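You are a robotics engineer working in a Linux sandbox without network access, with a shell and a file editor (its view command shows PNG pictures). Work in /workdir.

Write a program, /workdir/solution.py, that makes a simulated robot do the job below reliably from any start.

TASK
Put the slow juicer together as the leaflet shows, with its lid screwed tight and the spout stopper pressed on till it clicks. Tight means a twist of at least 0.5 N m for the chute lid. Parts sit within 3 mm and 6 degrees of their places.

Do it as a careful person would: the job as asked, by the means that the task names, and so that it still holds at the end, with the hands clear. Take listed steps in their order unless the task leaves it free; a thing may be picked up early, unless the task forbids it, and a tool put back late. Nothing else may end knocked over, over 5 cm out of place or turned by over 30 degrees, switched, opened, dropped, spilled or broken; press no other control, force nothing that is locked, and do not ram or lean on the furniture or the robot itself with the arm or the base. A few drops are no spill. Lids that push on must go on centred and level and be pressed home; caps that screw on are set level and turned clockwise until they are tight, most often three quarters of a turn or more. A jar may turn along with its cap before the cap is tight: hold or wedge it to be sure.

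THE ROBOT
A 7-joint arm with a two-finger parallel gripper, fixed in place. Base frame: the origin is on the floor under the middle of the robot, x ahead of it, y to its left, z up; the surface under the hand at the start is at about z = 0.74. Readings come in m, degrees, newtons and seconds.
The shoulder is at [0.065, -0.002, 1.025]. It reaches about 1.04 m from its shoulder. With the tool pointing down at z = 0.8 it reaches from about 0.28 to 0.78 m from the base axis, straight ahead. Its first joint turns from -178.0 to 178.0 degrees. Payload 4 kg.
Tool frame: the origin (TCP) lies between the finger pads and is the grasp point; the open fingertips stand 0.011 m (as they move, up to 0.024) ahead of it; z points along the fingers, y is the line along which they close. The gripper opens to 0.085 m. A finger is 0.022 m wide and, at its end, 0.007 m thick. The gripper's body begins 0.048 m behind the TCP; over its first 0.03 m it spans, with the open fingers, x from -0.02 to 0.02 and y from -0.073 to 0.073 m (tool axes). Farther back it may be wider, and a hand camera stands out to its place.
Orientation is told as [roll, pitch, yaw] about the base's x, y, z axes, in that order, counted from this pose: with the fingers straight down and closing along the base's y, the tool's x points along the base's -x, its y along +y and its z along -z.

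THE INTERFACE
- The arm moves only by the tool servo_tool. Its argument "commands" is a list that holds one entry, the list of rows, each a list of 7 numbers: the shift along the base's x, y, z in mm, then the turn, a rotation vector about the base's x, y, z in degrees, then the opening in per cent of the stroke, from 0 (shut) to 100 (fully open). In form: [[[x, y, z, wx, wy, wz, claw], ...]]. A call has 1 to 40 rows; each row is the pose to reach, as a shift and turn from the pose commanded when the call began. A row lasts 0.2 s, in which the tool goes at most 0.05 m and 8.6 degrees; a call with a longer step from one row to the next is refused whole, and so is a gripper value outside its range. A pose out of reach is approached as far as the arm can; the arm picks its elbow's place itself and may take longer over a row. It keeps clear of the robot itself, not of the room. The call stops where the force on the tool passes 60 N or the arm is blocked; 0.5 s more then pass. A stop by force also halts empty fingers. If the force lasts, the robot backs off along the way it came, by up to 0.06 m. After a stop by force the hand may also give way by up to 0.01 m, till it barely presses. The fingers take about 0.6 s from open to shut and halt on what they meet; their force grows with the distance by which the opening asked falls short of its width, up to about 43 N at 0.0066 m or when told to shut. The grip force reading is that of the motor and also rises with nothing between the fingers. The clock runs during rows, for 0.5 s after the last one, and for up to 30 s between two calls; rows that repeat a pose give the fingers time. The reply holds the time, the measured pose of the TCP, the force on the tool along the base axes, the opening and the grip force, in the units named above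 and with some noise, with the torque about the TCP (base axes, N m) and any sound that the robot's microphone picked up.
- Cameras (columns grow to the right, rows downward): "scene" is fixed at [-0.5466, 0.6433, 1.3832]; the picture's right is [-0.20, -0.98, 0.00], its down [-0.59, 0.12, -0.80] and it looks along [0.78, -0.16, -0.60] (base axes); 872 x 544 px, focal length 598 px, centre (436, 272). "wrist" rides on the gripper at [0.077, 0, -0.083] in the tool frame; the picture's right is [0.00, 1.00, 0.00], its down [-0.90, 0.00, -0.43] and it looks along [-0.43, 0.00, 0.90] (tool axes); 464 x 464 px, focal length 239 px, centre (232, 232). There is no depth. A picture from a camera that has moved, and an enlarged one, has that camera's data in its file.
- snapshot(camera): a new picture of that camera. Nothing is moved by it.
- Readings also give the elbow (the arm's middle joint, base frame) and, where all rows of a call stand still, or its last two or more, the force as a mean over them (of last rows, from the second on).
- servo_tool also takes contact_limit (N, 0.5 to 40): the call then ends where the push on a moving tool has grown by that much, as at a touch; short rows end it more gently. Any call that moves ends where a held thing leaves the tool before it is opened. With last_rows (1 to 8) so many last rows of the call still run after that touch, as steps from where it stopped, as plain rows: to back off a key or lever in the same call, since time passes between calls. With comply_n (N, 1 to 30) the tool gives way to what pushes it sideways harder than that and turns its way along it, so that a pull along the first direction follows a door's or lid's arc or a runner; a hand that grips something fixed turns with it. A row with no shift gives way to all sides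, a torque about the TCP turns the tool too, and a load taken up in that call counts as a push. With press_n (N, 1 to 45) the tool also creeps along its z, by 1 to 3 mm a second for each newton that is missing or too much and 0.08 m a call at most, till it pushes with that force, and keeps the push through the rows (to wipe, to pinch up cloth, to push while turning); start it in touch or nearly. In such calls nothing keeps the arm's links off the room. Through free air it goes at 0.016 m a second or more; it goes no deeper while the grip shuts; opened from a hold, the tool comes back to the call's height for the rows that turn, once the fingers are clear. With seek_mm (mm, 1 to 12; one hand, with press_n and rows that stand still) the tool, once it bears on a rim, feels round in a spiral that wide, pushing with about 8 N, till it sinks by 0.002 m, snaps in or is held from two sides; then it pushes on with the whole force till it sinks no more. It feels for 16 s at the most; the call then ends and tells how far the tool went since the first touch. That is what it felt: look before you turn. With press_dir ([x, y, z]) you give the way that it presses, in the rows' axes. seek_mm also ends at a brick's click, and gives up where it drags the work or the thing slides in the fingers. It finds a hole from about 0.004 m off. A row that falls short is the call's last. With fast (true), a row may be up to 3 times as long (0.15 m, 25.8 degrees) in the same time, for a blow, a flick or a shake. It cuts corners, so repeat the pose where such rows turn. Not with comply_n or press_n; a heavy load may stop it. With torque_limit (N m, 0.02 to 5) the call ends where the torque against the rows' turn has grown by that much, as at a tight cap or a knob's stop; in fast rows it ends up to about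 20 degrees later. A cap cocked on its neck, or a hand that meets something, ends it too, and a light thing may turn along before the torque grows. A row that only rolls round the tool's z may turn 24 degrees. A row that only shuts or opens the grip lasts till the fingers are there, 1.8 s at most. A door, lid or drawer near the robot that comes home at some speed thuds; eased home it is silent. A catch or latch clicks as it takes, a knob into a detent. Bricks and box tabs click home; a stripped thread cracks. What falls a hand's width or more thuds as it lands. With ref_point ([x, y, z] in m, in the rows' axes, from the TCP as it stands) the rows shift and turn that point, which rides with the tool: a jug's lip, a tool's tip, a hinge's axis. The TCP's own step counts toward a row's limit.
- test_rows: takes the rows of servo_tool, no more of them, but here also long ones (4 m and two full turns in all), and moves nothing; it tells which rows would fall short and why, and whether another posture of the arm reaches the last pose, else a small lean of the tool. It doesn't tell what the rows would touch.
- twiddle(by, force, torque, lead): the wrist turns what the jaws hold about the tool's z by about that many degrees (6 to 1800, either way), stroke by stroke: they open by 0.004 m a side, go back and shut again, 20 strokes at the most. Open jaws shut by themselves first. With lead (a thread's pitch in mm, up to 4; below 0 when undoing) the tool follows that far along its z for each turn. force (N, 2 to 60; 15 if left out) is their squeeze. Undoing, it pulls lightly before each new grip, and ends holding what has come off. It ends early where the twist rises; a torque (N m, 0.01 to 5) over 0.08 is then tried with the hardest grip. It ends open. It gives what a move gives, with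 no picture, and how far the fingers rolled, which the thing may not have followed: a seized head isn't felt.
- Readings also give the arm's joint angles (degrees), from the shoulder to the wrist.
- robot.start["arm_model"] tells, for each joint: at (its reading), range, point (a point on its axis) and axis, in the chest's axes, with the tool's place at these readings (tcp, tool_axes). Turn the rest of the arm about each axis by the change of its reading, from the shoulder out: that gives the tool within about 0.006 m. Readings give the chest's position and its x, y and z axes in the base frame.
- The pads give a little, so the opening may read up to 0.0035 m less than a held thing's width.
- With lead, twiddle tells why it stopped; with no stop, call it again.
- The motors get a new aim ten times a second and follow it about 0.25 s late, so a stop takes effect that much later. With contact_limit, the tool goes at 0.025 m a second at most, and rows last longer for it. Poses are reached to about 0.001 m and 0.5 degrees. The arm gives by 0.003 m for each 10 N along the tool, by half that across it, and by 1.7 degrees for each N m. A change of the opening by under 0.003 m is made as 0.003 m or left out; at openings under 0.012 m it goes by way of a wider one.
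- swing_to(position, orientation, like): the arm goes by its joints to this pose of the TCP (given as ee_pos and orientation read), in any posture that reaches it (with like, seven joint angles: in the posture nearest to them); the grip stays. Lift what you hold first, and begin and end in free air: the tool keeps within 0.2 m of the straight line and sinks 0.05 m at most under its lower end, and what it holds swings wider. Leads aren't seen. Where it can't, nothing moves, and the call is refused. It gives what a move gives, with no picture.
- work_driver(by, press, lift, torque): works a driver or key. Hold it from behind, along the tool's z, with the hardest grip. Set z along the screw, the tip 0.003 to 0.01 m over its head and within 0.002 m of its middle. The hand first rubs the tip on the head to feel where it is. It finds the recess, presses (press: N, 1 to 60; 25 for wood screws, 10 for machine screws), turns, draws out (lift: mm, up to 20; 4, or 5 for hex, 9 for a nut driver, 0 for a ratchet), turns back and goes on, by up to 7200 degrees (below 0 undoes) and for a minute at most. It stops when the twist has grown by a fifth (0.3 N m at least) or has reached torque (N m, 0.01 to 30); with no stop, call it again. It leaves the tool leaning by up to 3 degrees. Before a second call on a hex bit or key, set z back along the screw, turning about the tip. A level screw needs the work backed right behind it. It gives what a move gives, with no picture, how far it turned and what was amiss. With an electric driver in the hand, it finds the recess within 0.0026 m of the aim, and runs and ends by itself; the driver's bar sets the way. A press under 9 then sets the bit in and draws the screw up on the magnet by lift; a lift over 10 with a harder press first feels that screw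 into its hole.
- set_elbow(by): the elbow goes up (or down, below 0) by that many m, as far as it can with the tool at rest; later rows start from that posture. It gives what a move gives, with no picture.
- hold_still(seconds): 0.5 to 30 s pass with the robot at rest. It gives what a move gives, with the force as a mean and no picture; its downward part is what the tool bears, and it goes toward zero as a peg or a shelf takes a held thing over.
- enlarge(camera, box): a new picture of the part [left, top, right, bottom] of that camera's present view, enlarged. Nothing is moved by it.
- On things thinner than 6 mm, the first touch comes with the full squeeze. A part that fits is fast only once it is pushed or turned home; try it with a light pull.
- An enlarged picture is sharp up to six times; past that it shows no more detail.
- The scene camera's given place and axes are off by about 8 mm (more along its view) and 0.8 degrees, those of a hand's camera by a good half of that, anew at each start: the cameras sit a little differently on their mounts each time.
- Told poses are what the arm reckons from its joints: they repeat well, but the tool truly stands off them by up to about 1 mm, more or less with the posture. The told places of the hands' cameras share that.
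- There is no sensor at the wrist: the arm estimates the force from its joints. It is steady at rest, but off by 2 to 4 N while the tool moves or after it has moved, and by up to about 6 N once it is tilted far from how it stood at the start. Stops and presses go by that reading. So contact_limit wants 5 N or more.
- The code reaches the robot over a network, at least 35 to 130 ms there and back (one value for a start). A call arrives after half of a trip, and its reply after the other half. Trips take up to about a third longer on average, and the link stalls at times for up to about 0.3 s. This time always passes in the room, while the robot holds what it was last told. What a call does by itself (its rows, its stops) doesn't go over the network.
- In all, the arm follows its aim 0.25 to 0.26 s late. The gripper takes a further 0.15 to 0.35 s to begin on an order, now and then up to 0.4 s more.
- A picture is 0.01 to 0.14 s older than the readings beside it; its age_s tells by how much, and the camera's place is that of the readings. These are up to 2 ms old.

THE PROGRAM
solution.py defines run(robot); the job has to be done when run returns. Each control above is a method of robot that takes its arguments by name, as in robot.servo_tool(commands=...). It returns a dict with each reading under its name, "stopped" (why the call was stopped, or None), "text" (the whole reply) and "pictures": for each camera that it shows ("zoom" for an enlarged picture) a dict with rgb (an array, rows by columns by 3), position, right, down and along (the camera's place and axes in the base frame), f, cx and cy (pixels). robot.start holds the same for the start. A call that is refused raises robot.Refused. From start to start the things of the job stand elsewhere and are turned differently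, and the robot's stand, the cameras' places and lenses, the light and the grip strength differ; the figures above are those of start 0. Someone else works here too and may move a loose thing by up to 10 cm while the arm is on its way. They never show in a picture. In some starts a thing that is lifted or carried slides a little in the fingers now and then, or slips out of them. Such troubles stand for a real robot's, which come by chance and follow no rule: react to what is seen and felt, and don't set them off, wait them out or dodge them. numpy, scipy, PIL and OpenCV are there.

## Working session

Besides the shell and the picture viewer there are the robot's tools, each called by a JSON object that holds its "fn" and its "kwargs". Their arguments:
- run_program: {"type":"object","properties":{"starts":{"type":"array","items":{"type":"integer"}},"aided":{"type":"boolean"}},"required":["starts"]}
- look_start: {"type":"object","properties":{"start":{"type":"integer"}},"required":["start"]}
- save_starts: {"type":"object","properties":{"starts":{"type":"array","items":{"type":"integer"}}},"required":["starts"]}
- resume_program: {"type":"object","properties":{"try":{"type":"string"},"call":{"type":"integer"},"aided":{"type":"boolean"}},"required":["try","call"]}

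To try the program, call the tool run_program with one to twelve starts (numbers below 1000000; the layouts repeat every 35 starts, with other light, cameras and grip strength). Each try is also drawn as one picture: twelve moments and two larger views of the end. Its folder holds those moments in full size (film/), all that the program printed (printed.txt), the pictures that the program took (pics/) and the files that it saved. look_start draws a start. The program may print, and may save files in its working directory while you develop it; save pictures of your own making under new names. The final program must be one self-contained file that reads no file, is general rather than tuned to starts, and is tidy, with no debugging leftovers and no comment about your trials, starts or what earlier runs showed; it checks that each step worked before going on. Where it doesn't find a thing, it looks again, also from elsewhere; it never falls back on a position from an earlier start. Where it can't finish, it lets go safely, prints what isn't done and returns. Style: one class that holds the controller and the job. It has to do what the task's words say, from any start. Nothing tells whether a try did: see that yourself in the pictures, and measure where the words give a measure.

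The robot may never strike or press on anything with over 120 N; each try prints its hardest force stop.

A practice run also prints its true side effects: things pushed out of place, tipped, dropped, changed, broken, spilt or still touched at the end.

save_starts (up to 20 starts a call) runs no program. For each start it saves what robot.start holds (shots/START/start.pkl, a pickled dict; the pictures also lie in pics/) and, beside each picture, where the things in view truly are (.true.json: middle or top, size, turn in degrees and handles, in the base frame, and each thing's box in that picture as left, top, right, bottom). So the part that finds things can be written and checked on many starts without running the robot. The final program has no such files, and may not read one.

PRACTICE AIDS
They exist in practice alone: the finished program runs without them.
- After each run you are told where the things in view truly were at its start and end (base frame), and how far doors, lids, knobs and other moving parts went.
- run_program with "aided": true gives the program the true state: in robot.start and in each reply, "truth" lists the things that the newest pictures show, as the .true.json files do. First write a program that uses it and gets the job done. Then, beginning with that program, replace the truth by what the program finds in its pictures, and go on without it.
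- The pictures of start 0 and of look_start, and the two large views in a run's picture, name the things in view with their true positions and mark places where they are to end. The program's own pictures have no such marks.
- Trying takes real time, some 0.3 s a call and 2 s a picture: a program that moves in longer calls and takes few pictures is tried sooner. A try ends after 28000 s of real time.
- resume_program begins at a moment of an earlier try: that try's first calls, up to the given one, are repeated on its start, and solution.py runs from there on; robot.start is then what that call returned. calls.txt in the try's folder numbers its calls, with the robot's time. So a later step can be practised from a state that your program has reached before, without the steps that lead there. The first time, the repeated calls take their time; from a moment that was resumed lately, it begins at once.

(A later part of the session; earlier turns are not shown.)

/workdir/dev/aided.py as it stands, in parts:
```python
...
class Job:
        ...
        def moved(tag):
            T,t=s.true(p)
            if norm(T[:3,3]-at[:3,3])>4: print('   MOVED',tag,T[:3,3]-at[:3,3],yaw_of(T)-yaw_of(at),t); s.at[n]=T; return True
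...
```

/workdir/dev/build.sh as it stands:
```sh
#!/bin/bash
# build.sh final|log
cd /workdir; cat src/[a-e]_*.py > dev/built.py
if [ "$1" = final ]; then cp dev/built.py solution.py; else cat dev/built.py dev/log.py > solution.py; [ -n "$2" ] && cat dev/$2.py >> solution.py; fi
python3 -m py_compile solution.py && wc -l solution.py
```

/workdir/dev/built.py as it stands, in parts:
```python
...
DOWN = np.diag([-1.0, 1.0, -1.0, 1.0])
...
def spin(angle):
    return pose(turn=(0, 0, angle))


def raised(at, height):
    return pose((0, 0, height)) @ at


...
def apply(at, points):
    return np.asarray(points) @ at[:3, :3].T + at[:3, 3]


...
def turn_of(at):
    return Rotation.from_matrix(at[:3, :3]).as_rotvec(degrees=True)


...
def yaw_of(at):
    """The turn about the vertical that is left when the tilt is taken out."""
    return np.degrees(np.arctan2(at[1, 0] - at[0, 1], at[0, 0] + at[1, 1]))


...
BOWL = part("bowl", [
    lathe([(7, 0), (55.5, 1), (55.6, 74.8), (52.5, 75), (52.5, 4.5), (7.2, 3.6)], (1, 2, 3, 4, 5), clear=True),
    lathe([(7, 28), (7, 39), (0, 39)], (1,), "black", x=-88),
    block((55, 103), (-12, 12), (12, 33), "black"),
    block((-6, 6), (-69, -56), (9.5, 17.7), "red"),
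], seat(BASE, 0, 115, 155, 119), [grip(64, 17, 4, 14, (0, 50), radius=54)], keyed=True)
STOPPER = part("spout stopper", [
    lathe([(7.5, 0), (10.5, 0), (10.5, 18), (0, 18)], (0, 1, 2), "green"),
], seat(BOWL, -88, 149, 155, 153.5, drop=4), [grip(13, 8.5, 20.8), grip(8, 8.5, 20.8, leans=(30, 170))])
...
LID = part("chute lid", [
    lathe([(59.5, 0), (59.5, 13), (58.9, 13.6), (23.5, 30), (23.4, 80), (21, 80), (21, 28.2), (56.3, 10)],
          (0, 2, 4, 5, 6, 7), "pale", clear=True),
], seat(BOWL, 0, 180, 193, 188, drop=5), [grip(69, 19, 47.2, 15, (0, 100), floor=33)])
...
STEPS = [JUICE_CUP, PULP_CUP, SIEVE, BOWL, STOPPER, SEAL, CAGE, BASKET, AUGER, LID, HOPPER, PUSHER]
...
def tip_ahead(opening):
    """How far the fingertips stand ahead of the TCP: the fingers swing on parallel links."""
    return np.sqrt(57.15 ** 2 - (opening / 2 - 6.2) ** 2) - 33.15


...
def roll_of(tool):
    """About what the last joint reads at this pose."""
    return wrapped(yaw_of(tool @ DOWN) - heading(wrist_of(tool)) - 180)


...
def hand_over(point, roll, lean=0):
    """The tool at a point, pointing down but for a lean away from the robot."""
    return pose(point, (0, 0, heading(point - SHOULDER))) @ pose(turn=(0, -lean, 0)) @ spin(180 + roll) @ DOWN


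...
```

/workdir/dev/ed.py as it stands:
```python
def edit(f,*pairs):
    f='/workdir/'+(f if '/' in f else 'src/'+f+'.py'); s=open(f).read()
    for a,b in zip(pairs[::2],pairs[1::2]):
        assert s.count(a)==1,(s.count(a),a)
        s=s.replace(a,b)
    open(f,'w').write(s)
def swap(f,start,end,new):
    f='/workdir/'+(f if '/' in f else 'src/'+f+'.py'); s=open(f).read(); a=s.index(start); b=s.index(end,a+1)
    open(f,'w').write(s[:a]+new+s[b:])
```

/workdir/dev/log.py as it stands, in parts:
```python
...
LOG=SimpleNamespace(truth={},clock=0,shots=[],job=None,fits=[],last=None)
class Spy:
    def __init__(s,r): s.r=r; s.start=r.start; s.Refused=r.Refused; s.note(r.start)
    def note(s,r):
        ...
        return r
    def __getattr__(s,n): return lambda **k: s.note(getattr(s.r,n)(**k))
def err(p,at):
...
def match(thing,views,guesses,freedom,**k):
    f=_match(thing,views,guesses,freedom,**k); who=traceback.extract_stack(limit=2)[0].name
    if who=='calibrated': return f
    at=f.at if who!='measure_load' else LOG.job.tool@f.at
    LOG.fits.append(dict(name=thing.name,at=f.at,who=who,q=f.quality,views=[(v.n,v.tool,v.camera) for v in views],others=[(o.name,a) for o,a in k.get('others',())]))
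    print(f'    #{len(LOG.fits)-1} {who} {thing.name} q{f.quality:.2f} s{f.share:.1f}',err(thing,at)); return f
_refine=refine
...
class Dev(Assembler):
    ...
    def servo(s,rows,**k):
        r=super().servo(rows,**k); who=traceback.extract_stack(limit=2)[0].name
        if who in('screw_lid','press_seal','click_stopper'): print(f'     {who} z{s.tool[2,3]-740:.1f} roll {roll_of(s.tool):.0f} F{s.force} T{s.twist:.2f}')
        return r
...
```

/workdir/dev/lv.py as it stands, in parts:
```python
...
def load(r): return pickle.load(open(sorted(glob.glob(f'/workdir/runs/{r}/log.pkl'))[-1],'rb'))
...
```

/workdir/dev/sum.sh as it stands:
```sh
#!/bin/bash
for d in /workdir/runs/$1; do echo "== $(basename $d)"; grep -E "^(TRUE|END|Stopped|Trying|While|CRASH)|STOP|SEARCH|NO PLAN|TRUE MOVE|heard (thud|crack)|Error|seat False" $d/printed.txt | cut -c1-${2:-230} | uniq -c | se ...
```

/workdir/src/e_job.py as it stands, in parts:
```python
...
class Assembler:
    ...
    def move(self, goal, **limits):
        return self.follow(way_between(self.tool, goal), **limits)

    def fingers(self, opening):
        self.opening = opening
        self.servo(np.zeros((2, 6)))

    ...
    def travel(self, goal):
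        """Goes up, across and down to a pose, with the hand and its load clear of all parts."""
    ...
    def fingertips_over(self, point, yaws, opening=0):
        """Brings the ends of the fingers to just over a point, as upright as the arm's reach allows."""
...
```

{"fn": "run_program", "kwargs": {"starts": [0,2], "aided": true}}

```text
start 0: the program ran to its end; ended at 699 s after 516 calls; force stops 0; side effects: none; picture: runs/023_start0/film.png
truly, at the start (base frame, m): juicer base middle [0.235, 0.514, 0.817], turned 27.0 degrees; juice cup middle [-0.053, 0.732, 0.786], turned -44.0 degrees; pulp cup middle [-0.122, 0.664, 0.786], turned -44.0 degrees; foam sieve middle [-0.009, 0.545, 0.756], turned -44.0 degrees; juicer bowl middle [0.075, 0.751, 0.781], turned -44.0 degrees; shaft seal middle [-0.068, 0.602, 0.75], turned -44.0 degrees; wiper cage middle [0.523, 0.226, 0.773], turned -61.0 degrees; strainer basket middle [0.403, 0.319, 0.777], turned -61.0 degrees; pressing auger middle [0.375, 0.218, 0.774], turned -61.0 degrees; feed hopper middle [0.053, 0.618, 0.764], turned -44.0 degrees; fruit pusher middle [0.432, 0.153, 0.792], turned -61.0 degrees; spout stopper middle [-0.033, 0.649, 0.753], turned -44.0 degrees; chute lid middle [0.526, 0.375, 0.784], turned -61.0 degrees
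truly, at the end (base frame, m): juicer base middle [0.236, 0.514, 0.817], turned 27.0 degrees; juice cup middle [0.139, 0.467, 0.792], turned -87.0 degrees; pulp cup middle [0.329, 0.565, 0.792], turned -87.0 degrees; foam sieve middle [0.139, 0.467, 0.831], turned -78.0 degrees; juicer bowl middle [0.234, 0.509, 0.893], turned -4.0 degrees; shaft seal middle [0.264, 0.501, 0.866], turned -110.0 degrees; wiper cage middle [0.237, 0.517, 0.889], turned -24.0 degrees; strainer basket middle [0.238, 0.515, 0.901], turned 156.0 degrees; pressing auger middle [0.375, 0.218, 0.774], turned -61.0 degrees; feed hopper middle [0.053, 0.618, 0.764], turned -44.0 degrees; fruit pusher middle [0.432, 0.153, 0.792], turned -61.0 degrees; spout stopper middle [0.148, 0.522, 0.898], turned -136.0 degrees; chute lid middle [0.526, 0.375, 0.784], turned -61.0 degrees; juicer leaflet middle [0.505, 0.757, 0.873], turned -55.0 degrees; juicer tray middle [0.476, 0.28, 0.748], turned -61.0 degrees; juicer bowl tray middle [0.015, 0.687, 0.748], turned -44.0 degrees

start 2: the program ran to its end; ended at 633 s after 405 calls; force stops 1, the hardest at 60 N; side effects: none; picture: runs/023_start2/film.png
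truly, at the start (base frame, m): juicer base middle [0.401, 0.494, 0.817], turned -48.0 degrees; juice cup middle [0.041, 0.715, 0.786], turned -36.0 degrees; pulp cup middle [-0.018, 0.638, 0.786], turned -36.0 degrees; foam sieve middle [0.111, 0.536, 0.756], turned -36.0 degrees; juicer bowl middle [0.166, 0.752, 0.781], turned -36.0 degrees; shaft seal middle [0.045, 0.585, 0.75], turned -36.0 degrees; wiper cage middle [0.645, 0.183, 0.773], turned -37.0 degrees; strainer basket middle [0.497, 0.219, 0.777], turned -37.0 degrees; pressing auger middle [0.513, 0.116, 0.774], turned -37.0 degrees; feed hopper middle [0.162, 0.618, 0.764], turned -36.0 degrees; fruit pusher middle [0.592, 0.079, 0.792], turned -37.0 degrees; spout stopper middle [0.073, 0.636, 0.753], turned -36.0 degrees; chute lid middle [0.588, 0.32, 0.784], turned -37.0 degrees
truly, at the end (base frame, m): juicer base middle [0.401, 0.494, 0.817], turned -48.0 degrees; juice cup middle [0.33, 0.576, 0.792], turned 5.0 degrees; pulp cup middle [0.474, 0.414, 0.792], turned -36.0 degrees; foam sieve middle [0.331, 0.575, 0.831], turned -24.0 degrees; juicer bowl middle [0.397, 0.491, 0.893], turned -50.0 degrees; wiper cage middle [0.404, 0.495, 0.889], turned -31.0 degrees; strainer basket middle [0.404, 0.496, 0.893], turned -38.0 degrees; pressing auger middle [0.402, 0.495, 0.902], turned -5.0 degrees; feed hopper middle [0.403, 0.494, 1.006], turned -64.0 degrees; fruit pusher middle [0.404, 0.494, 0.994], turned -14.0 degrees; spout stopper middle [0.347, 0.562, 0.898], turned -39.0 degrees; chute lid middle [0.403, 0.495, 0.96], turned -161.0 degrees; juicer leaflet middle [0.635, 0.725, 0.873], turned -57.0 degrees
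```

```bash
cd /workdir && dev/sum.sh '023_*'; sed -n '/^BOWL/,$p' runs/023_start0/printed.txt | grep -v " pick " | head -120 | cut -c1-150
```

```text
== 023_start0
SPOUT STOPPER 169.3
   TRUE MOVE juicer bowl [1. 0. 5.] 6 1.0
   TRUE MOVE shaft seal [ 0. -1.  6.] 6 2.0
   TRUE MOVE wiper cage [ 1. -1.  7.] 4 0.0
   TRUE MOVE spout stopper [ 3. -1. 13.] 6 0.0
   TRUE MOVE juicer bowl [-10.   6.  73.] 20 -27.0
   TRUE MOVE shaft seal [12. -4. 65.] 20 -55.0
   TRUE MOVE wiper cage [-7.  8. 74.] 19 -28.0
   TRUE MOVE spout stopper [-12.  45.  91.] 20 -28.0
   TRUE MOVE juicer bowl [  0.  -1. -18.] 22 0.0
   TRUE MOVE shaft seal [ -1.   0. -19.] 22 -1.0
   TRUE MOVE wiper cage [  0.  -1. -19.] 20 0.0
   TRUE MOVE spout stopper [  0.  -1. -17.] 22 0.0
   TRUE MOVE juicer bowl [  6.  -5. -35.] 7 -2.0
   TRUE MOVE shaft seal [ 13. -12. -30.] 7 1.0
   TRUE MOVE wiper cage [  6.  -6. -37.] 5 -1.0
   TRUE MOVE spout stopper [  1.  -1. -53.] 7 -1.0
   TRUE MOVE juicer bowl [ -4.   0. -21.] 0 -2.0
   TRUE MOVE shaft seal [  0.   2. -18.] 0 3.0
   TRUE MOVE wiper cage [ -4.   0. -23.] 0 0.0
   TRUE MOVE spout stopper [ -4.   2. -31.] 0 -1.0
Stopped: the strainer basket could not be fitted. Not fitted: strainer basket, auger, chute lid, hopper, pusher
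== 023_start2
Trying again: the juice cup has moved.
SPOUT STOPPER 204.8
   TRUE MOVE juicer bowl [-7.  6.  9.] 17 -1.0
   STOP stopped in row 1: the force on the tool passed its limit at 60 N (the readings are from after the stop); the commanded pose is now the measured one 264.1 [345.9 559.9 922.1] [65.2, 48.9, 6.5, 54.1, -5.7, 76.4, 71.8]
Trying again: stopped in row 1: the force on the tool passed its limit at 60 N (the readings are from after the stop); the commanded pose is now the measured one.
   TRUE MOVE juicer bowl [  8.  -6. -12.] 0 2.0
   TRUE MOVE juicer bowl [-6.  6. 12.] 18 -1.0
   TRUE MOVE juicer bowl [  8.  -6. -15.] 0 3.0
TRUE cup 0.5/0/0 cup 1.3/0/0 siev 1.4/0/0 bowl 0.2/0/0 stop 1.5/0/0 seal 0.8/0/0 cage 1.7/0/0 bask 1.0/0/0 auge 0.6/0/0 lid 0.8/0/0 hopp 1.0/0/0 push 1.0/0/1 | OK
END 631.5 174 132
BOWL 135.4
  plan bowl cost 3.0 z64 lean 10 tool 10/10 roll -47/50 seat True tilt 0 0.1s
    #36 measure_load bowl q0.50 s0.6 e[1.4 0.7 1. ] t1/1 y1
    p65 watch_base q0.48 s0.8 [-0.3 -0.4  0.5]
    #37 measure_load bowl q0.49 s0.6 e[1.7 0.6 1.4] t0/0 y1
  lowered bowl 1.1 F[-0.6  0.5  6.6]
    #38 inspect bowl q0.54 s1.0 e[ 1.5  0.5 -0.3] t0/0 y0
    #39 inspect bowl q0.54 s1.0 e[ 1.4  0.5 -0.3] t0/0 y0
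  seated bowl True [0.5 0.6 0.2] t0.3 
SPOUT STOPPER 169.3
  plan spout stopper cost 0.0 z13 lean 0 tool 0/0 roll 9/-35 seat True tilt 0 0.0s
    #43 measure_load spout stopper q0.74 s0.5 e[ 0.   0.1 -0.6] t0/0
    p76 watch_base q0.56 s0.7 [0.2 0.3 0.2]
    #44 measure_load spout stopper q0.71 s0.5 e[-0.   0.3  0.2] t0/0
  lowered spout stopper 1.1 F[-0.9  0.3  2. ]
    #45 inspect spout stopper q0.83 s1.0 e[-0.5 -0.4 -0.4] t0/0
  seated spout stopper True [0.4 0.3 0.6] t0.1 {'proud': 4.5, 'tilt': 12}
     click_stopper z192.7 roll -53 F[-0.1 -0.1  2.4] T0.16
     click_stopper z191.9 roll -53 F[-0.3 -0.5  4.9] T0.09
     click_stopper z191.4 roll -53 F[-2.7 -1.8  7.7] T0.13
     click_stopper z191.2 roll -53 F[-5.  -3.6 11.8] T0.12
     click_stopper z191.1 roll -53 F[-6.4 -4.6 15.2] T0.10
     click_stopper z191.0 roll -52 F[-8.5 -5.6 20.2] T0.11
     click_stopper z191.1 roll -52 F[-10.9  -6.   23.6] T0.11
     click_stopper z191.0 roll -52 F[-12.5  -8.1  27.2] T0.09
   heard snap 223.7
     click_stopper z190.0 roll -52 F[-15.1  -8.4  30. ] T0.08
     click_stopper z195.2 roll -53 F[-0.2  0.2  0.1] T-0.07
    #46 inspect spout stopper q0.71 s1.0 e[ 0.2 -0.2 -0.1] t0/0
  seated spout stopper True [ 1.1  0.2 -0.1] t0.5 
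SHAFT SEAL 231.8
  plan shaft seal cost 0.8 z8.8 lean 0 tool 0/0 roll 4/22 seat True tilt 0 0.0s
    #50 measure_load shaft seal q0.66 s0.7 e[-0.2  0.1  0.1] t0/1
    p89 watch_base q0.30 s0.6 [0.1 0.1 0.7]
    #51 measure_load shaft seal q0.66 s0.7 e[-0.2 -0.   0.4] t0/1
  lowered shaft seal 27.2 F[ 0.1 -0.9  9. ]
    #52 inspect shaft seal q0.83 s0.9 e[-0.7  0.5 -0.9] t1/1
  seated shaft seal True [ 0.3  0.4 26.1] t0.9 {'proud': 32, 'tilt': 12}
     press_seal z156.0 roll 9 F[-2.8 -8.4 33.8] T0.18
    #53 inspect shaft seal q0.79 s0.8 e[-0.5  0.6 -0.9] t0/0
  seated shaft seal True [ 0.5  0.4 -0.9] t0.2 
WIPER CAGE 283.8
    #54 inspect bowl q0.53 s0.9 e[ 1.3  0.8 -0.3] t0/0 y-0
    #55 inspect bowl q0.53 s0.9 e[ 1.3  0.8 -0.3] t0/0 y-0
  plan wiper cage cost 1.4 z55.5 lean 0 tool 0/0 roll 0/21 seat True tilt 0 0.1s
    #59 measure_load wiper cage q0.71 s0.7 e[-0.7  0.1  1.2] t0/0
    p104 watch_base q0.43 s0.5 [-0.2 -0.1 -0.1]
    #60 measure_load wiper cage q0.71 s0.7 e[-0.4  0.   1.2] t0/0
  lowered wiper cage 20.3 F[-1.1 -0.2  2.5]
    #61 inspect wiper cage q0.71 s1.0 e[-0.1  0.4  0.3] t0/0
  seated wiper cage True [ 1.  -1.3  0.3] t0.0 
STRAINER BASKET 333.9
  plan strainer basket cost 1.9 z62.5 lean 0 tool 0/0 roll -1/27 seat True tilt 0 0.1s
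    #65 measure_load strainer basket q0.65 s0.7 e[-0.4  0.3  1.2] t0/0
    p115 watch_base q0.57 s0.5 [-0.3  0.   0.1]
    #66 measure_load strainer basket q0.66 s0.7 e[-0.4  0.2  1.1] t0/0
  lowered strainer basket 15.7 F[-0.8 -0.5  1.3]
    #67 inspect strainer basket q0.61 s1.0 e[-0.6 -0.4  0.1] t0/0
  seated strainer basket False [-2.6  2.7  0.1] t0.4 
  plan strainer basket cost 6.7 z62.5 lean 0 tool 0/0 roll -2/-31 seat True tilt 0 0.3s
   TRUE MOVE juicer bowl [1. 0. 5.] 6 1.0
   TRUE MOVE shaft seal [ 0. -1.  6.] 6 2.0
   TRUE MOVE wiper cage [ 1. -1.  7.] 4 0.0
   TRUE MOVE spout stopper [ 3. -1. 13.] 6 0.0
   TRUE MOVE juicer bowl [-10.   6.  73.] 20 -27.0
   TRUE MOVE shaft seal [12. -4. 65.] 20 -55.0
   TRUE MOVE wiper cage [-7.  8. 74.] 19 -28.0
   TRUE MOVE spout stopper [-12.  45.  91.] 20 -28.0
    #71 measure_load strainer basket q0.59 s0.7 e[0.2 0.1 0.7] t2/2
    p126 watch_base q0.47 s0.5 [0.2 0.  0.6]
   TRUE MOVE juicer bowl [  0.  -1. -18.] 22 0.0
   TRUE MOVE shaft seal [ -1.   0. -19.] 22 -1.0
   TRUE MOVE wiper cage [  0.  -1. -19.] 20 0.0
   TRUE MOVE spout stopper [  0.  -1. -17.] 22 0.0
    #72 measure_load strainer basket q0.60 s0.7 e[ 0.2 -0.2  1.3] t0/0
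   TRUE MOVE juicer bowl [  6.  -5. -35.] 7 -2.0
   TRUE MOVE shaft seal [ 13. -12. -30.] 7 1.0
   TRUE MOVE wiper cage [  6.  -6. -37.] 5 -1.0
   TRUE MOVE spout stopper [  1.  -1. -53.] 7 -1.0
  lowered strainer basket 28.2 F[-1.9  0.   3.2]
   TRUE MOVE juicer bowl [ -4.   0. -21.] 0 -2.0
   TRUE MOVE shaft seal [  0.   2. -18.] 0 3.0
   TRUE MOVE wiper cage [ -4.   0. -23.] 0 0.0
   TRUE MOVE spout stopper [ -4.   2. -31.] 0 -1.0
    #73 inspect strainer basket q0.67 s1.0 e[-0.4  0.1  0.2] t15/16
  seated strainer basket False [-1.7 -0.5  7.2] t15.4 
  plan strainer basket cost 2.5 z62.5 lean 0 tool 15/0 roll -16/14 seat True tilt 0 0.1s
    #77 measure_load strainer basket q0.68 s0.7 e[0.  0.9 0.6] t0/0
    p137 watch_base q0.50 s0.4 [-0.1 -0.  -0.1]
    #78 measure_load strainer basket q0.68 s0.7 e[0.4 0.4 1.6] t0/0
  lowered strainer basket 16.3 F[-1.1  0.4  1.6]
    #79 inspect strainer basket q0.46 s1.0 e[ 3.4 -0.4  4.8] t7/14
    #80 inspect strainer basket q0.66 s1.0 e[-0.1 -0.4 -0. ] t14/14
  seated strainer basket False [-0.9 -1.5  8. ] t13.7 
  plan strainer basket cost 2.7 z62.5 lean 0 tool 14/0 roll -16/-4 seat True tilt 0 0.2s
    #84 measure_load strainer basket q0.66 s0.7 e[0.4 0.3 0.9] t0/0
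    p148 watch_base q0.53 s0.5 [-0.2  0.  -0.1]
    #85 measure_load strainer basket q0.67 s0.7 e[0.3 1.  1.3] t0/0
  lowered strainer basket 15.7 F[0.1 0.7 2.4]
    #86 inspect strainer basket q0.63 s1.0 e[-0.6 -0.1 -0. ] t13/13
  seated strainer basket False [-0.3 -1.6  8. ] t13.0 
  plan strainer basket cost 2.9 z62.5 lean 0 tool 13/0 roll -16/21 seat True tilt 0 0.2s
    #90 measure_load strainer basket q0.69 s0.7 e[-0.5  0.6  0.5] t0/0
    p159 watch_base q0.47 s0.4 [-0.4  0.2  0. ]
    #91 measure_load strainer basket q0.68 s0.7 e[-0.1  0.8  1.1] t0/1
  lowered strainer basket 16.4 F[-1.4  1.2  2.1]
    #92 inspect strainer basket q0.68 s1.0 e[-0.7  0.2 -0.1] t13/13
  seated strainer basket False [ 0.3 -0.4  7.9] t13.4 
  plan strainer basket cost 2.9 z62.5 lean 0 tool 13/0 roll -18/21 seat True tilt 0 0.2s
    #96 measure_load strainer basket q0.67 s0.7 e[-0.9  0.3  1.1] t0/0
    p170 watch_base q0.47 s0.4 [-0.5 -0.2  0.1]
    #97 measure_load strainer basket q0.66 s0.7 e[-0.5  0.2  1.5] t0/1
  lowered strainer basket 16.2 F[0.4 0.5 1.7]
    #98 inspect strainer basket q0.66 s1.0 e[ 0.1  0.2 -0.1] t13/13
  seated strainer basket False [ 0.9 -0.7  7.9] t12.9 
  plan strainer basket cost 3.0 z62.5 lean 0 tool 13/0 roll -18/10 seat True tilt 0 0.2s
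    #102 measure_load strainer basket q0.65 s0.7 e[-0.4  0.3  1. ] t1/0
    p181 watch_base q0.43 s0.4 [-0.1  0.1 -0.2]
    #103 measure_load strainer basket q0.65 s0.7 e[-0.   0.6  1. ] t0/0
  lowered strainer basket 16.5 F[-0.4  1.7  2.3]
```

```bash
cd /workdir && sed -n '/^SPOUT/,/^SHAFT/p' runs/023_start2/printed.txt | grep -v " pick " | sed 's/ *click_stopper//; s/roll.*F/F/; s/ T.*//' | cut -c1-110 | head -75; sed -n '/^CHUTE/,$p' runs/023_start2/printed.txt | grep -v " pick " | head -42 | cut -c1-110; grep -B2 -A3 "juice cup has moved" runs/023_start2/printed.txt
```

```text
SPOUT STOPPER 204.8
  plan spout stopper cost 0.0 z13 lean 0 tool 0/0 roll 28/46 seat
    #48 measure_load spout stopper q0.70 s0.5 e[ 0.3 -0.2 -0.7] t1/0
    p81 watch_base q0.49 s0.4 [-0.1  0.3 -1. ]
    #49 measure_load spout stopper q0.70 s0.5 e[-0.5 -0.3  0. ] t0/1
  lowered spout stopper 1.2 F[-1.  -0.7  0.6]
    #50 inspect spout stopper q0.71 s1.0 e[ 0.  -0.4  0.1] t0/0
  seated spout stopper
 z191.9 F[-0.2 -0.4  0.5]
 z191.8 F[ 0.5 -0.3  1.9]
 z190.9 F[-0.8  0.4  5. ]
 z191.4 F[-1.7  1.   7. ]
 z190.8 F[-4.4  3.4  8.9]
 z190.7 F[-5.5  4.3 11.4]
 z190.6 F[-6.   5.8 13.6]
 z190.3 F[-6.9  6.  16.1]
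 z190.0 F[-7.7  7.8 18.7]
 z189.1 F[-8.3  8.9 20. ]
 z188.2 F[-9.1 10.4 21. ]
  
   STOP stopped in row 1: the force on the tool passed its limit at 60 N (the readings are from after the stop
Trying again: stopped in row 1: the force on the tool passed its limit at 60 N (the readings are from after th
  
    #51 inspect spout stopper q0.81 s1.0 e[0.7 0.2 0.2] t0/0
  seated spout stopper
 z192.2 F[0.  0.6 0.3]
 z191.6 F[-0.2  1.1  2.9]
 z191.2 F[-1.   1.1  5.5]
 z191.2 F[-1.5  3.4  7.5]
 z190.0 F[-2.8  3.5  9.8]
 z189.6 F[-4.1  5.4 12.1]
 z189.6 F[-5.  7. 14.]
 z189.4 F[-5.9  6.6 16.1]
 z188.9 F[-7.6  7.9 18.3]
 z188.2 F[-7.9  9.6 19.3]
  
   heard snap 289.9
 z180.4 F[-4.7  5.2  9.8]
  
 z194.2 F[-1.2 -0.5 -1.2]
    #52 inspect spout stopper q0.78 s1.0 e[ 0.2 -0.2 -0.2] t0/0
  seated spout stopper
SHAFT SEAL 298.1
CHUTE LID 472.2
    #80 inspect bowl q0.52 s0.6 e[ 0.6 -1.4 -0.4] t0/0 y-2
    #81 inspect bowl q0.52 s0.6 e[ 0.6 -1.4 -0.4] t0/0 y-2
  plan chute lid cost 0.0 z69 lean 0 tool 0/0 roll -1/-3 seat True tilt 0 0.0s
    #85 measure_load chute lid q0.45 s0.8 e[0.7 0.1 0.2] t0/0
    p146 watch_base q0.52 s0.4 [-0.2  0.2 -0. ]
    #86 measure_load chute lid q0.44 s0.8 e[0.6 0.6 0.5] t0/0
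  lowered chute lid 5.4 F[0.1 1.1 4.9]
    #87 inspect chute lid q0.50 s1.0 e[ 0.  -0.4 -0.4] t0/0
    #88 inspect chute lid q0.50 s1.0 e[ 0.  -0.4 -0.4] t0/0
  seated chute lid True [-0.3 -1.1  4.6] t0.2 {'proud': 8, 'tilt': 12}
     screw_lid z247.2 roll -18 F[-1.   0.6  0.4] T0.12
     screw_lid z247.1 roll -22 F[-0.3  0.8  0.5] T0.51
     screw_lid z247.0 roll -25 F[ 1.9 -0.3  0.4] T0.71
     screw_lid z246.9 roll -29 F[ 0.2 -0.2  0.6] T0.66
     screw_lid z246.8 roll -33 F[-1.6 -1.1  0.9] T0.76
     screw_lid z246.8 roll -37 F[0.1 0.1 1.1] T0.62
     screw_lid z246.8 roll -42 F[-0.4 -0.7  0.9] T0.49
     screw_lid z246.9 roll -45 F[-2.4  1.2  1.5] T0.53
     screw_lid z246.8 roll -49 F[-2.   1.2  3.1] T0.88
    #89 inspect chute lid q0.50 s1.0 e[ 0.8 -0.5 -0.3] t0/0
    #90 inspect chute lid q0.50 s1.0 e[ 0.8 -0.5 -0.3] t0/0
  seated chute lid True [ 1.1  0.1 -0.3] t0.2 
HOPPER 554.0
  plan hopper cost 0.0 z32.5 lean 44 tool 44/44 roll 5/1 seat True tilt 0 0.1s
    #94 measure_load hopper q0.65 s0.6 e[ 0.2  0.  -0.2] t1/0
    p159 watch_base q0.38 s0.5 [ 1.1 -1.5 -0. ]
    #95 measure_load hopper q0.68 s0.6 e[-0.4  0.5 -0.1] t1/1
  lowered hopper 0.2 F[-2.  -0.4  5.1]
    #96 inspect hopper q0.68 s1.0 e[ 0.1 -0.7  0.1] t0/0
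  seated hopper True [ 0.3 -0.   0.1] t0.4 
PUSHER 595.6
  plan pusher cost 2.7 z90 lean 10 tool 10/10 roll -4/-31 seat True tilt 0 0.1s
    #100 measure_load pusher q0.58 s0.6 e[0.1 0.6 1.6] t0/1
    p170 watch_base q0.46 s0.4 [-1.2  0.3 -0.1]
    #101 measure_load pusher q0.59 s0.6 e[0.8 0.8 1.2] t0/1
  lowered pusher 1.6 F[-1.3  0.1  0.5]
    #102 inspect pusher q0.72 s0.9 e[ 0.  -0.2  0.9] t0/1
  seated pusher True [ 0.3 -0.5  0.9] t0.4 
The juicer is put together.
TRUE cup 0.5/0/0 cup 1.3/0/0 siev 1.4/0/0 bowl 0.2/0/0 stop 1.5/0/0 seal 0.8/0/0 cage 1.7/0/0 bask 1.0/0/0 aug
END 631.5 174 132
  plan juice cup cost 2.5 z75 lean 10 tool 10/10 roll 1/43 seat True tilt 0 0.1s
    #15 pick juice cup q0.19 s1.0 e[-26.  -15.5   0.5] t0/0
Trying again: the juice cup has moved.
    #16 inspect juice cup q0.24 s1.0 e[-10.   -6.4  17.4] t8/0
    #17 inspect juice cup q0.52 s1.0 e[1.  0.2 0.4] t0/0
    #18 inspect juice cup q0.52 s1.0 e[0.7 0.4 0.5] t0/0
```

```bash
cd /workdir && cat >> dev/log.py <<'E'
def restore(j,r,n,done):
    S,F,j.mount=pickle.load(open(f'/workdir/runs/{r}/log.pkl','rb')); j.at=dict(S[F[n]['views'][-1][0]]['at']); j.at[F[n]['name']]=F[n]['at']; j.done=[p.name for p in STEPS[:done]]; j.opening=j.width
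    j.told_mount=pickle.load(open('/workdir/dev/told.pkl','rb')) if 0 else j.told_mount
    j.robot.snapshot(camera='wrist')
E
cat > dev/x1.py <<'E'
_run=run
def job(j):
    restore(j,'023_start2',88,9); j.current='chute lid'
    tool=hand_over(apply(j.at[LID.name],(0,0,68)),115); j.opening=68
    j.travel(raised(tool,50)); print('air',j.twist)
    for a in (-4,-4,-4,-4,4,4,4,4): j.servo([(0,0,0,0,0,a)]); print('air',a,j.twist,end='; ')
    j.move(tool,contact_limit=8); j.fingers(0); print('\nshut',j.twist,LOG.last['grasp_force'])
    def show(t): print(t,'%.0f lid %.0f bowl %.0f base %.0f T %.2f z %.1f Fz %.0f w %.1f'%(roll_of(j.tool),*[LOG.truth[k]['yaw'] for k in ('chute lid','juicer bowl','juicer base')],j.twist,j.tool[2,3]-740,j.force[2],j.width))
    for k in range(3): j.servo([(0,0,0,0,0,-6*i) for i in range(1,7)],press_n=8); show('a')
    for k in range(24): j.servo([(0,0,-.1,0,0,-3)]); show('b')
    j.fingers(62); j.move(hand_over(j.tool[:3,3],60)); j.fingers(53); j.move(raised(j.tool,-25),contact_limit=8); j.fingers(0); show('c')
    j.servo(np.zeros((5,6)),press_n=25); show('c')
    for k in range(12):
        j.servo([(0,0,0,0,0,-3)]); show('d')
        if j.twist>1.25: break
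    j.fingers(62); show('e'); j.move(raised(j.tool,70)); show('e')
def run(robot): _run(robot,job)
E
dev/build.sh log x1; grep -n "" runs/023_start2/calls.txt | awk '{print}' | grep -nE "torque_limit|press_n" | cut -c1-150; sed -n '1,3p' runs/023_start2/calls.txt | cut -c1-150; awk 'NR>=138 && NR<=160' runs/023_start2/calls.txt | cut -c1-90
```

```text
1276 solution.py
1 4.6 s servo_tool
2 4.7 s snapshot
3 9.7 s servo_tool
138 204.8 s servo_tool
139 204.8 s enlarge
140 219.8 s servo_tool
141 219.9 s enlarge
142 220.2 s snapshot
143 224.0 s servo_tool
144 224.0 s enlarge
145 224.4 s snapshot
146 226.4 s servo_tool
147 226.4 s enlarge
148 226.9 s snapshot
149 228.9 s servo_tool
150 229.7 s servo_tool
151 233.4 s servo_tool
152 233.5 s enlarge
153 233.9 s snapshot
154 234.8 s servo_tool
155 234.8 s enlarge
156 235.9 s servo_tool
157 236.8 s servo_tool
158 238.2 s servo_tool
159 239.1 s servo_tool
160 241.2 s servo_tool
```

```bash
cd /workdir && PYTHONPATH=dev python3 - <<'E'
from ed import *
edit('dev/log.py',"s.r=r; s.start=r.start; s.Refused=r.Refused; s.note(r.start)","""
        s.r=r; s.start=r.start; s.Refused=r.Refused; s.note(r.start); LOG.calls=0
        if 'wrist' not in (r.start.get('pictures') or {}) or 'ee_pos' not in r.start: s.start={**s.hold_still(seconds=.5),'pictures':{**s.snapshot(camera='wrist')['pictures'],**s.snapshot(camera='scene')['pictures']}}""",
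"    def __getattr__(s,n): return lambda","    def __getattr__(s,n): LOG.calls+=1; return lambda",
"print(f'    #{len(LOG.fits)-1} {who}","print(f'    #{len(LOG.fits)-1} c{LOG.calls} {who}")
E
dev/build.sh log x1; awk 'NR>=160 && NR<=166' runs/023_start2/calls.txt | tr '\n' ';'; echo; awk '$2>515 && $2<550' runs/023_start2/calls.txt | tr '\n' ';'
```

```text
1278 solution.py
160 241.2 s servo_tool;161 241.2 s enlarge;162 245.8 s servo_tool;163 245.9 s enlarge;164 253.3 s servo_tool;165 254.8 s servo_tool;166 255.6 s servo_tool;
336 518.6 s servo_tool;337 518.6 s enlarge;338 528.2 s servo_tool;339 530.5 s servo_tool;340 532.3 s servo_tool;341 537.8 s servo_tool;342 538.5 s servo_tool;343 539.3 s servo_tool;344 540.0 s servo_tool;345 540.7 s servo_tool;346 541.5 s servo_tool;347 542.2 s servo_tool;348 543.7 s servo_tool;349 544.5 s servo_tool;350 546.5 s servo_tool;351 547.5 s servo_tool;352 549.3 s servo_tool;353 549.3 s enlarge;
```

{"fn": "resume_program", "kwargs": {"try": "023_start2", "call": 337, "aided": true}}

```text
start 2: the program ran to its end; ended at 581 s after 64 calls; force stops 1, the hardest at 60 N; side effects: none; picture: runs/024_start2/film.png
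truly, at the start (base frame, m): juicer base middle [0.401, 0.494, 0.817], turned -48.0 degrees; juice cup middle [0.041, 0.715, 0.786], turned -36.0 degrees; pulp cup middle [-0.018, 0.638, 0.786], turned -36.0 degrees; foam sieve middle [0.111, 0.536, 0.756], turned -36.0 degrees; juicer bowl middle [0.166, 0.752, 0.781], turned -36.0 degrees; shaft seal middle [0.045, 0.585, 0.75], turned -36.0 degrees; wiper cage middle [0.645, 0.183, 0.773], turned -37.0 degrees; strainer basket middle [0.497, 0.219, 0.777], turned -37.0 degrees; pressing auger middle [0.513, 0.116, 0.774], turned -37.0 degrees; feed hopper middle [0.162, 0.618, 0.764], turned -36.0 degrees; fruit pusher middle [0.592, 0.079, 0.792], turned -37.0 degrees; spout stopper middle [0.073, 0.636, 0.753], turned -36.0 degrees; chute lid middle [0.588, 0.32, 0.784], turned -37.0 degrees
truly, at the end (base frame, m): juicer base middle [0.401, 0.494, 0.817], turned -48.0 degrees; juice cup middle [0.33, 0.576, 0.792], turned 5.0 degrees; pulp cup middle [0.473, 0.414, 0.792], turned -36.0 degrees; foam sieve middle [0.331, 0.575, 0.831], turned -24.0 degrees; juicer bowl middle [0.397, 0.491, 0.893], turned -50.0 degrees; wiper cage middle [0.404, 0.495, 0.889], turned -31.0 degrees; strainer basket middle [0.404, 0.495, 0.893], turned -38.0 degrees; pressing auger middle [0.402, 0.495, 0.902], turned -5.0 degrees; feed hopper middle [0.162, 0.618, 0.764], turned -36.0 degrees; fruit pusher middle [0.592, 0.079, 0.792], turned -37.0 degrees; spout stopper middle [0.346, 0.562, 0.898], turned -39.0 degrees; chute lid middle [0.403, 0.495, 0.96], turned -161.0 degrees; juicer leaflet middle [0.635, 0.725, 0.873], turned -57.0 degrees; juicer tray middle [0.58, 0.213, 0.748], turned -37.0 degrees; juicer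 bowl tray middle [0.114, 0.68, 0.748], turned -36.0 degrees
```

```bash
cd /workdir && head -52 runs/024_*/printed.txt | cut -c1-200
```

```text
air 0.0
air -4 -0.09; air -4 -0.05; air -4 -0.04; air -4 0.04; air 4 0.03; air 4 -0.02; air 4 -0.11; air 4 -0.02; 
shut 0.08 36.0
a 79 lid -51 bowl -49 base -48 T 0.20 z 251.2 Fz 8 w 47.6
a 43 lid -87 bowl -49 base -48 T 0.12 z 249.9 Fz 8 w 47.6
a 7 lid -123 bowl -49 base -48 T 0.10 z 248.6 Fz 8 w 47.6
b 4 lid -126 bowl -49 base -48 T 0.13 z 248.5 Fz 8 w 47.6
b 1 lid -129 bowl -49 base -48 T 0.08 z 248.4 Fz 7 w 47.6
b -2 lid -132 bowl -49 base -48 T 0.07 z 248.3 Fz 8 w 47.6
b -5 lid -135 bowl -49 base -48 T 0.16 z 248.2 Fz 8 w 47.6
b -8 lid -138 bowl -49 base -48 T 0.26 z 248.1 Fz 7 w 47.6
b -10 lid -140 bowl -49 base -48 T 0.21 z 248.1 Fz 6 w 47.6
b -13 lid -143 bowl -49 base -48 T 0.36 z 248.0 Fz 7 w 47.6
b -16 lid -146 bowl -50 base -48 T 0.40 z 248.0 Fz 7 w 47.6
b -19 lid -149 bowl -50 base -48 T 0.45 z 247.9 Fz 6 w 47.6
b -22 lid -152 bowl -50 base -48 T 0.55 z 247.8 Fz 7 w 47.6
b -24 lid -155 bowl -50 base -48 T 0.63 z 247.8 Fz 7 w 47.6
b -28 lid -158 bowl -50 base -48 T 0.72 z 247.7 Fz 6 w 47.6
b -30 lid -161 bowl -50 base -48 T 0.75 z 247.6 Fz 6 w 47.6
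b -34 lid -162 bowl -50 base -48 T 0.62 z 247.2 Fz 7 w 48.0
b -37 lid -162 bowl -50 base -48 T 0.61 z 246.9 Fz 8 w 48.0
b -40 lid -162 bowl -50 base -48 T 0.59 z 246.8 Fz 6 w 48.0
b -43 lid -162 bowl -50 base -48 T 0.36 z 246.5 Fz 7 w 47.6
b -46 lid -162 bowl -50 base -48 T 0.60 z 246.4 Fz 7 w 47.2
b -48 lid -162 bowl -50 base -48 T 0.88 z 246.4 Fz 7 w 47.6
b -51 lid -162 bowl -50 base -48 T 0.65 z 246.3 Fz 6 w 48.0
b -55 lid -162 bowl -50 base -48 T 0.69 z 245.9 Fz 7 w 48.0
b -58 lid -162 bowl -50 base -48 T 0.60 z 245.7 Fz 7 w 48.0
b -61 lid -162 bowl -50 base -48 T 0.45 z 245.4 Fz 6 w 47.6
b -64 lid -162 bowl -50 base -48 T 0.61 z 245.4 Fz 5 w 47.2
c 59 lid -161 bowl -50 base -48 T -0.04 z 230.8 Fz 6 w 47.6
c 59 lid -161 bowl -50 base -48 T -0.04 z 230.7 Fz 24 w 47.6
d 57 lid -162 bowl -50 base -48 T 0.71 z 230.6 Fz 25 w 48.0
d 54 lid -162 bowl -50 base -48 T 0.68 z 230.3 Fz 25 w 48.0
d 51 lid -162 bowl -50 base -48 T 0.72 z 230.2 Fz 23 w 48.0
d 48 lid -162 bowl -50 base -48 T 0.36 z 230.4 Fz 24 w 48.0
d 45 lid -162 bowl -50 base -48 T 0.46 z 230.5 Fz 23 w 47.6
d 42 lid -162 bowl -50 base -48 T 0.90 z 230.5 Fz 23 w 47.6
d 39 lid -162 bowl -50 base -48 T 0.76 z 230.5 Fz 23 w 48.0
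d 36 lid -162 bowl -50 base -48 T 0.70 z 230.4 Fz 23 w 48.0
d 33 lid -162 bowl -50 base -48 T 0.56 z 230.3 Fz 24 w 48.0
d 30 lid -162 bowl -50 base -48 T 0.35 z 230.3 Fz 23 w 47.6
d 27 lid -162 bowl -50 base -48 T 0.51 z 230.4 Fz 23 w 47.6
d 24 lid -162 bowl -50 base -48 T 0.76 z 230.4 Fz 23 w 47.6
e 24 lid -161 bowl -50 base -48 T -0.08 z 230.5 Fz 0 w 62.0
e 23 lid -161 bowl -50 base -48 T -0.03 z 282.3 Fz -1 w 62.0
TRUE cup 0.5/0/0 cup 2.1/0/0 siev 1.4/0/0 bowl 0.2/0/0 stop 0.9/0/0 seal 0.8/0/0 cage 1.7/0/0 bask 0.0/0/0 auge 0.6/0/0 lid 0.8/0/0 hopp 270.6/-242/0 push 689.5/-202/0 | BAD hopper pusher
END 580.6 0 1



                                                                                                                                                                                                        
```

```bash
cd /workdir && cat > dev/x2.py <<'E'
_run=run
def job(j):
    restore(j,'023_start2',50,4); j.current='bowl'
    B=j.at[BOWL.name]; bowl=spin(yaw_of(B))[:3,:3]; top=apply(j.at[STOPPER.name],(0,0,18))
    j.fingertips_over(top-3*bowl[:,0],yaw_of(bowl)+np.array([0,180])); idle=j.force; moved=np.zeros(3); print('idle',idle@bowl,apply(inv(B),top))
    for i in range(25):
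        along,across,up=(j.force-idle)@bowl
        if 'snap' in j.heard or up>45 or j.tool[2,3]-tip_ahead(0)<top[2]-6: break
        inward=.8*(up+3)*(up>2)+along
        step=bowl@(np.clip(.7*inward,-3,4),np.clip(.6*across,-2,2),-2.2); moved+=step; j.servo([(*step,0,0,0)])
        print(apply(inv(B)@j.tool,(0,0,tip_ahead(0))),turn_of(j.tool@DOWN@spin(-yaw_of(j.tool@DOWN)))@bowl,(j.force-idle)@bowl,moved@bowl,[LOG.truth[k]['tilt'] for k in('juicer bowl','spout stopper','juicer base')],apply(inv(B),1e3*np.array(LOG.truth['spout stopper']['centre'])))
    j.servo([(*(-moved*s),0,0,0) for s in (.25,.5,.75,1)]); j.move(raised(j.tool,30))
def run(robot): _run(robot,job)
E
dev/build.sh log x2
```

```text
1274 solution.py
```

{"fn": "resume_program", "kwargs": {"try": "023_start2", "call": 163, "aided": true}}

```text
start 2: the program ran to its end; ended at 264 s after 19 calls; force stops 0; side effects: none; picture: runs/025_start2/film.png
truly, at the start (base frame, m): juicer base middle [0.401, 0.494, 0.817], turned -48.0 degrees; juice cup middle [0.041, 0.715, 0.786], turned -36.0 degrees; pulp cup middle [-0.018, 0.638, 0.786], turned -36.0 degrees; foam sieve middle [0.111, 0.536, 0.756], turned -36.0 degrees; juicer bowl middle [0.166, 0.752, 0.781], turned -36.0 degrees; shaft seal middle [0.045, 0.585, 0.75], turned -36.0 degrees; wiper cage middle [0.645, 0.183, 0.773], turned -37.0 degrees; strainer basket middle [0.497, 0.219, 0.777], turned -37.0 degrees; pressing auger middle [0.513, 0.116, 0.774], turned -37.0 degrees; feed hopper middle [0.162, 0.618, 0.764], turned -36.0 degrees; fruit pusher middle [0.592, 0.079, 0.792], turned -37.0 degrees; spout stopper middle [0.073, 0.636, 0.753], turned -36.0 degrees; chute lid middle [0.588, 0.32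, 0.784], turned -37.0 degrees
truly, at the end (base frame, m): juicer base middle [0.401, 0.494, 0.817], turned -48.0 degrees; juice cup middle [0.33, 0.576, 0.792], turned 5.0 degrees; pulp cup middle [0.473, 0.414, 0.792], turned -36.0 degrees; foam sieve middle [0.331, 0.575, 0.831], turned -24.0 degrees; juicer bowl middle [0.396, 0.493, 0.893], turned -48.0 degrees; shaft seal middle [0.045, 0.585, 0.75], turned -36.0 degrees; wiper cage middle [0.645, 0.183, 0.773], turned -37.0 degrees; strainer basket middle [0.497, 0.219, 0.777], turned -37.0 degrees; pressing auger middle [0.513, 0.116, 0.774], turned -37.0 degrees; feed hopper middle [0.162, 0.618, 0.764], turned -36.0 degrees; fruit pusher middle [0.592, 0.079, 0.792], turned -37.0 degrees; spout stopper middle [0.343, 0.562, 0.899], turned -33.0 degrees; chute lid middle [0.588, 0.32, 0.784], turned -37.0 degrees; juicer bowl tray middle [0.114, 0.68, 0.748], turned -36.0 degrees; juicer leaflet middle [0.635, 0.725, 0.873], turned -57.0 degrees
```

```bash
cd /workdir && head -28 runs/025_*/printed.txt | cut -c1-150
```

```text
idle [ 0.3 -0.5 -0.6] [-88.1   0.2  52.3]
[-90.9   0.5  52.3] [ 0.3 -0.   0. ] [-0.2  0.6  0.3] [ 0.   0.  -2.2] [0, 0, 0] [-88.5   0.4  43.3]
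[-90.9   0.6  52.1] [ 0.4 -0.  -0. ] [-0.2  0.1  3.2] [-0.1  0.3 -4.4] [0, 0, 0] [-88.5   0.4  43.3]
[-89.7   0.9  52.3] [ 0.4  0.3 -0. ] [-3.3  0.3  5.7] [ 3.2  0.4 -6.6] [0, 0, 0] [-87.7  -0.2  43.3]
[-89.4   1.2  52. ] [0.4 0.5 0. ] [-5.2 -0.2  7.7] [ 5.8  0.6 -8.8] [0, 0, 0] [-87.    0.5  43.3]
[-89.3   1.1  52. ] [ 0.5  0.7 -0. ] [-7.3  0.8 10.1] [  8.1   0.4 -11. ] [0, 1, 0] [-87.    0.5  43.3]
[-89.1   1.   51.7] [0.6 0.9 0. ] [-9.   0.  12.5] [ 10.3   0.9 -13.2] [0, 1, 0] [-87.    0.5  43.3]
[-88.8   1.   51.7] [ 0.8  1.2 -0. ] [-11.2   0.2  16.4] [ 12.7   0.9 -15.4] [0, 1, 0] [-87.    0.5  43.3]
[-88.5   1.   51.6] [0.8 1.5 0. ] [-13.3  -0.9  19.1] [ 15.7   1.  -17.6] [0, 2, 0] [-87.    0.5  43.3]
   TRUE MOVE spout stopper [-4.  6. -9.] 11 4.0
[-79.8   1.9  45.1] [0.7 0.7 0. ] [-8.7  0.2 12.2] [ 18.8   0.5 -19.8] [13, 11, 0] [-94.2   1.4  34.3]
   TRUE MOVE spout stopper [ 1. -5.  9.] 0 2.0
TRUE cup 0.5/0/0 cup 2.1/0/0 siev 1.4/0/0 bowl 2.7/0/0 stop 1.3/1/0 seal 368.6/-116/0 cage 398.1/-116/0 bask 152.3/-116/0 auge 395.1/-128/0 lid 257.8/
END 263.4 0 1



                                                                                                                                                      
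```

```bash
cd /workdir && for r in 016_start0 017_start2 018_start0 019_start2 020_start0 021_start0; do echo == $r; ls runs/$r | tr '\n' ' '; echo; grep -v '^ *$' runs/$r/printed.txt | awk 'NR==1 || NR%3==0 || /snap/' | cut -c1-125 | head -9; done
```

```text
== 016_start0
calls.txt film film.png pics printed.txt shots.pkl solution.py 
s [-87.4  -0.2  63. ] F [-1.7  0.   7.1]  bowl tilt 1 stopper [0.89, 0.908] 0
at [-80.5  -0.7  78.1] F [0.3 0.1 4. ]  bowl tilt 0 stopper [0.89, 0.908] 0
. [-76.1  -0.2  78.3] F [-4.1  0.3  4.8]  bowl tilt 0 stopper [0.89, 0.908] 0
. [-74.1  -0.2  78.4] F [-10.3  -2.2   7.6]  bowl tilt 0 stopper [0.89, 0.908] 0
. [-74.   -0.   78.2] F [-14.9  -4.5  16.4]  bowl tilt 0 stopper [0.89, 0.908] 1
. [-73.7   0.1  77.9] F [-18.7  -6.   24. ]  bowl tilt 0 stopper [0.89, 0.908] 2
. [-72.6   0.5  77.4] F [-21.7  -7.   30.6]  bowl tilt 0 stopper [0.888, 0.909] 7
. [-71.    1.2  77. ] F [-24.4  -8.3  37.7]  bowl tilt 0 stopper [0.888, 0.909] 7
== 017_start2
calls.txt film film.png pics printed.txt shots.pkl solution.py 
s [-87.5   1.   65.3] F [ 2.1 -2.6  1.3]  bowl tilt 0 stopper [0.893, 0.912] 0
at [-80.4   2.   77.6] F [-0.2  0.5  0. ]  bowl tilt 0 stopper [0.89, 0.908] 0
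. [-75.    2.1  78.1] F [-0.6 -0.9  0. ]  bowl tilt 0 stopper [0.89, 0.908] 0
. [-73.4   1.4  78.9] F [-7.3 -0.   2.6]  bowl tilt 1 stopper [0.891, 0.91] 1
. [-73.6   1.2  77.2] F [-10.5   0.3   5.8]  bowl tilt 0 stopper [0.89, 0.908] 0
. [-73.    1.4  77. ] F [-11.6  -2.   11.1]  bowl tilt 0 stopper [0.89, 0.908] 0
. [-72.7   1.5  76.8] F [-13.4  -2.5  17.3]  bowl tilt 0 stopper [0.89, 0.908] 1
. [-72.2   1.4  76.5] F [-15.6  -2.4  21.9]  bowl tilt 0 stopper [0.89, 0.908] 1
e [-79.4   1.7 115.7] F [ 0.4 -0.6 -0.3]  bowl tilt 0 stopper [0.89, 0.908] 0
== 018_start0
calls.txt film film.png pics printed.txt solution.py 
at [-86.6  -0.   79.9] F [-0.4  1.2  0.9]  bowl 0 stopper [0.89, 0.908] 0
. [-86.3  -0.1  77.1] F [-0.7  1.3  2.8]  bowl 0 stopper [0.89, 0.908] 0
. [-86.3   0.2  76.9] F [-1.6 -0.4 10.7]  bowl 0 stopper [0.89, 0.908] 0
. [-86.7   0.4  76.3] F [-3.9 -2.5 18.9]  bowl 1 stopper [0.889, 0.908] 1
. [-87.8   0.7  74.7] F [-6.3 -3.5 25. ]  bowl 3 stopper [0.888, 0.906] 1
. [-89.    3.1  70.2] F [-8.1 -0.6 25.2]  bowl 9 stopper [0.883, 0.902] 2
. [-89.4   3.7  68.9] F [-10.7  -1.5  32.3]  bowl 11 stopper [0.882, 0.901] 3
. [-90.1   4.6  67.6] F [-13.3  -2.9  38.7]  bowl 13 stopper [0.88, 0.9] 4
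   off by 25.05474007049324 [74.2, 28.4, -7.1, 86.0, 3.9, 65.8, -55.0]
== 019_start2
calls.txt film film.png pics printed.txt solution.py 
at [-86.1  -1.6  80.7] F [-0.9 -0.4 -0.1]  bowl 0 stopper [0.89, 0.908] 0
. [-86.4  -1.5  77.3] F [-0.5 -1.3 -0.6]  bowl 0 stopper [0.89, 0.908] 0
. [-86.3  -1.4  76.4] F [-0.1 -2.4  7. ]  bowl 0 stopper [0.89, 0.908] 0
. [-86.4  -1.4  76.2] F [ 1.  -4.5 13.5]  bowl 0 stopper [0.89, 0.908] 0
. [-87.   -1.1  76. ] F [ 1.6 -6.2 18.7]  bowl 0 stopper [0.89, 0.908] 1
. [-87.3  -1.1  75.3] F [ 1.5 -8.2 25. ]  bowl 1 stopper [0.889, 0.907] 1
. [-88.1  -1.7  73.3] F [ 1.5 -7.  27.1] snap bowl 3 stopper [0.887, 0.905] 2
   off by 21.170025980144803 [61.9, 48.9, -2.7, 45.7, 2.2, 85.3, 66.0]
== 020_start0
calls.txt film film.png pics printed.txt solution.py 
at [-79.4  -0.7  79.5] [0.3 0.1 0. ] F [-0.3 -0.1  2.2] 18.9  bowl 0 st 0.89 0
. [-74.3   0.3  80.4] [ 0.   0.  -0.1] F [-8.7 -1.2  4.2] 18.1  bowl 1 st 0.892 1
. [-73.1   0.5  78.2] [ 0.2 -0.1  0.1] F [-11.5  -1.9  12.9] 18.9  bowl 0 st 0.89 0
. [-73.1   0.4  77.9] [ 0.4 -0.1  0.2] F [-11.7  -0.5  22.4] 19.099999999999998  bowl 0 st 0.89 0
. [-73.2   0.2  77.5] [ 0.7 -0.2  0.3] F [-13.1  -0.9  33.6] 19.099999999999998  bowl 0 st 0.89 1
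. [-72.9  -0.2  76.4] [ 0.8 -0.1  0.4] F [-16.   -0.9  39.1] 19.5 snap bowl 0 st 0.888 4
b [-78.6   0.1  78.8] [ 0.   0.  -0.1] F [0.1 0.  0.5] 18.9  bowl 0 st 0.889 0
== 021_start0
calls.txt film film.png pics printed.txt solution.py 
at [-89.8  -0.1  78.5] [-0.1  0.3 -0.3] F [-0.2 -0.4  0.8] 0.0  bowl 0 st 0.89 0
. [-89.3   0.1  77.8] [ 0.   0.2 -0.2] F [-2.4 -0.8  6.7] 0.0  bowl 0 st 0.89 0
. [-88.5   0.4  77.5] [0.2 0.3 0.2] F [-9.9 -1.4 17.3] 0.0  bowl 0 st 0.89 1
. [-88.3   0.2  76.3] [0.4 0.5 0.4] F [-17.3  -2.5  28.8] 0.0 snap bowl 0 st 0.888 1
```

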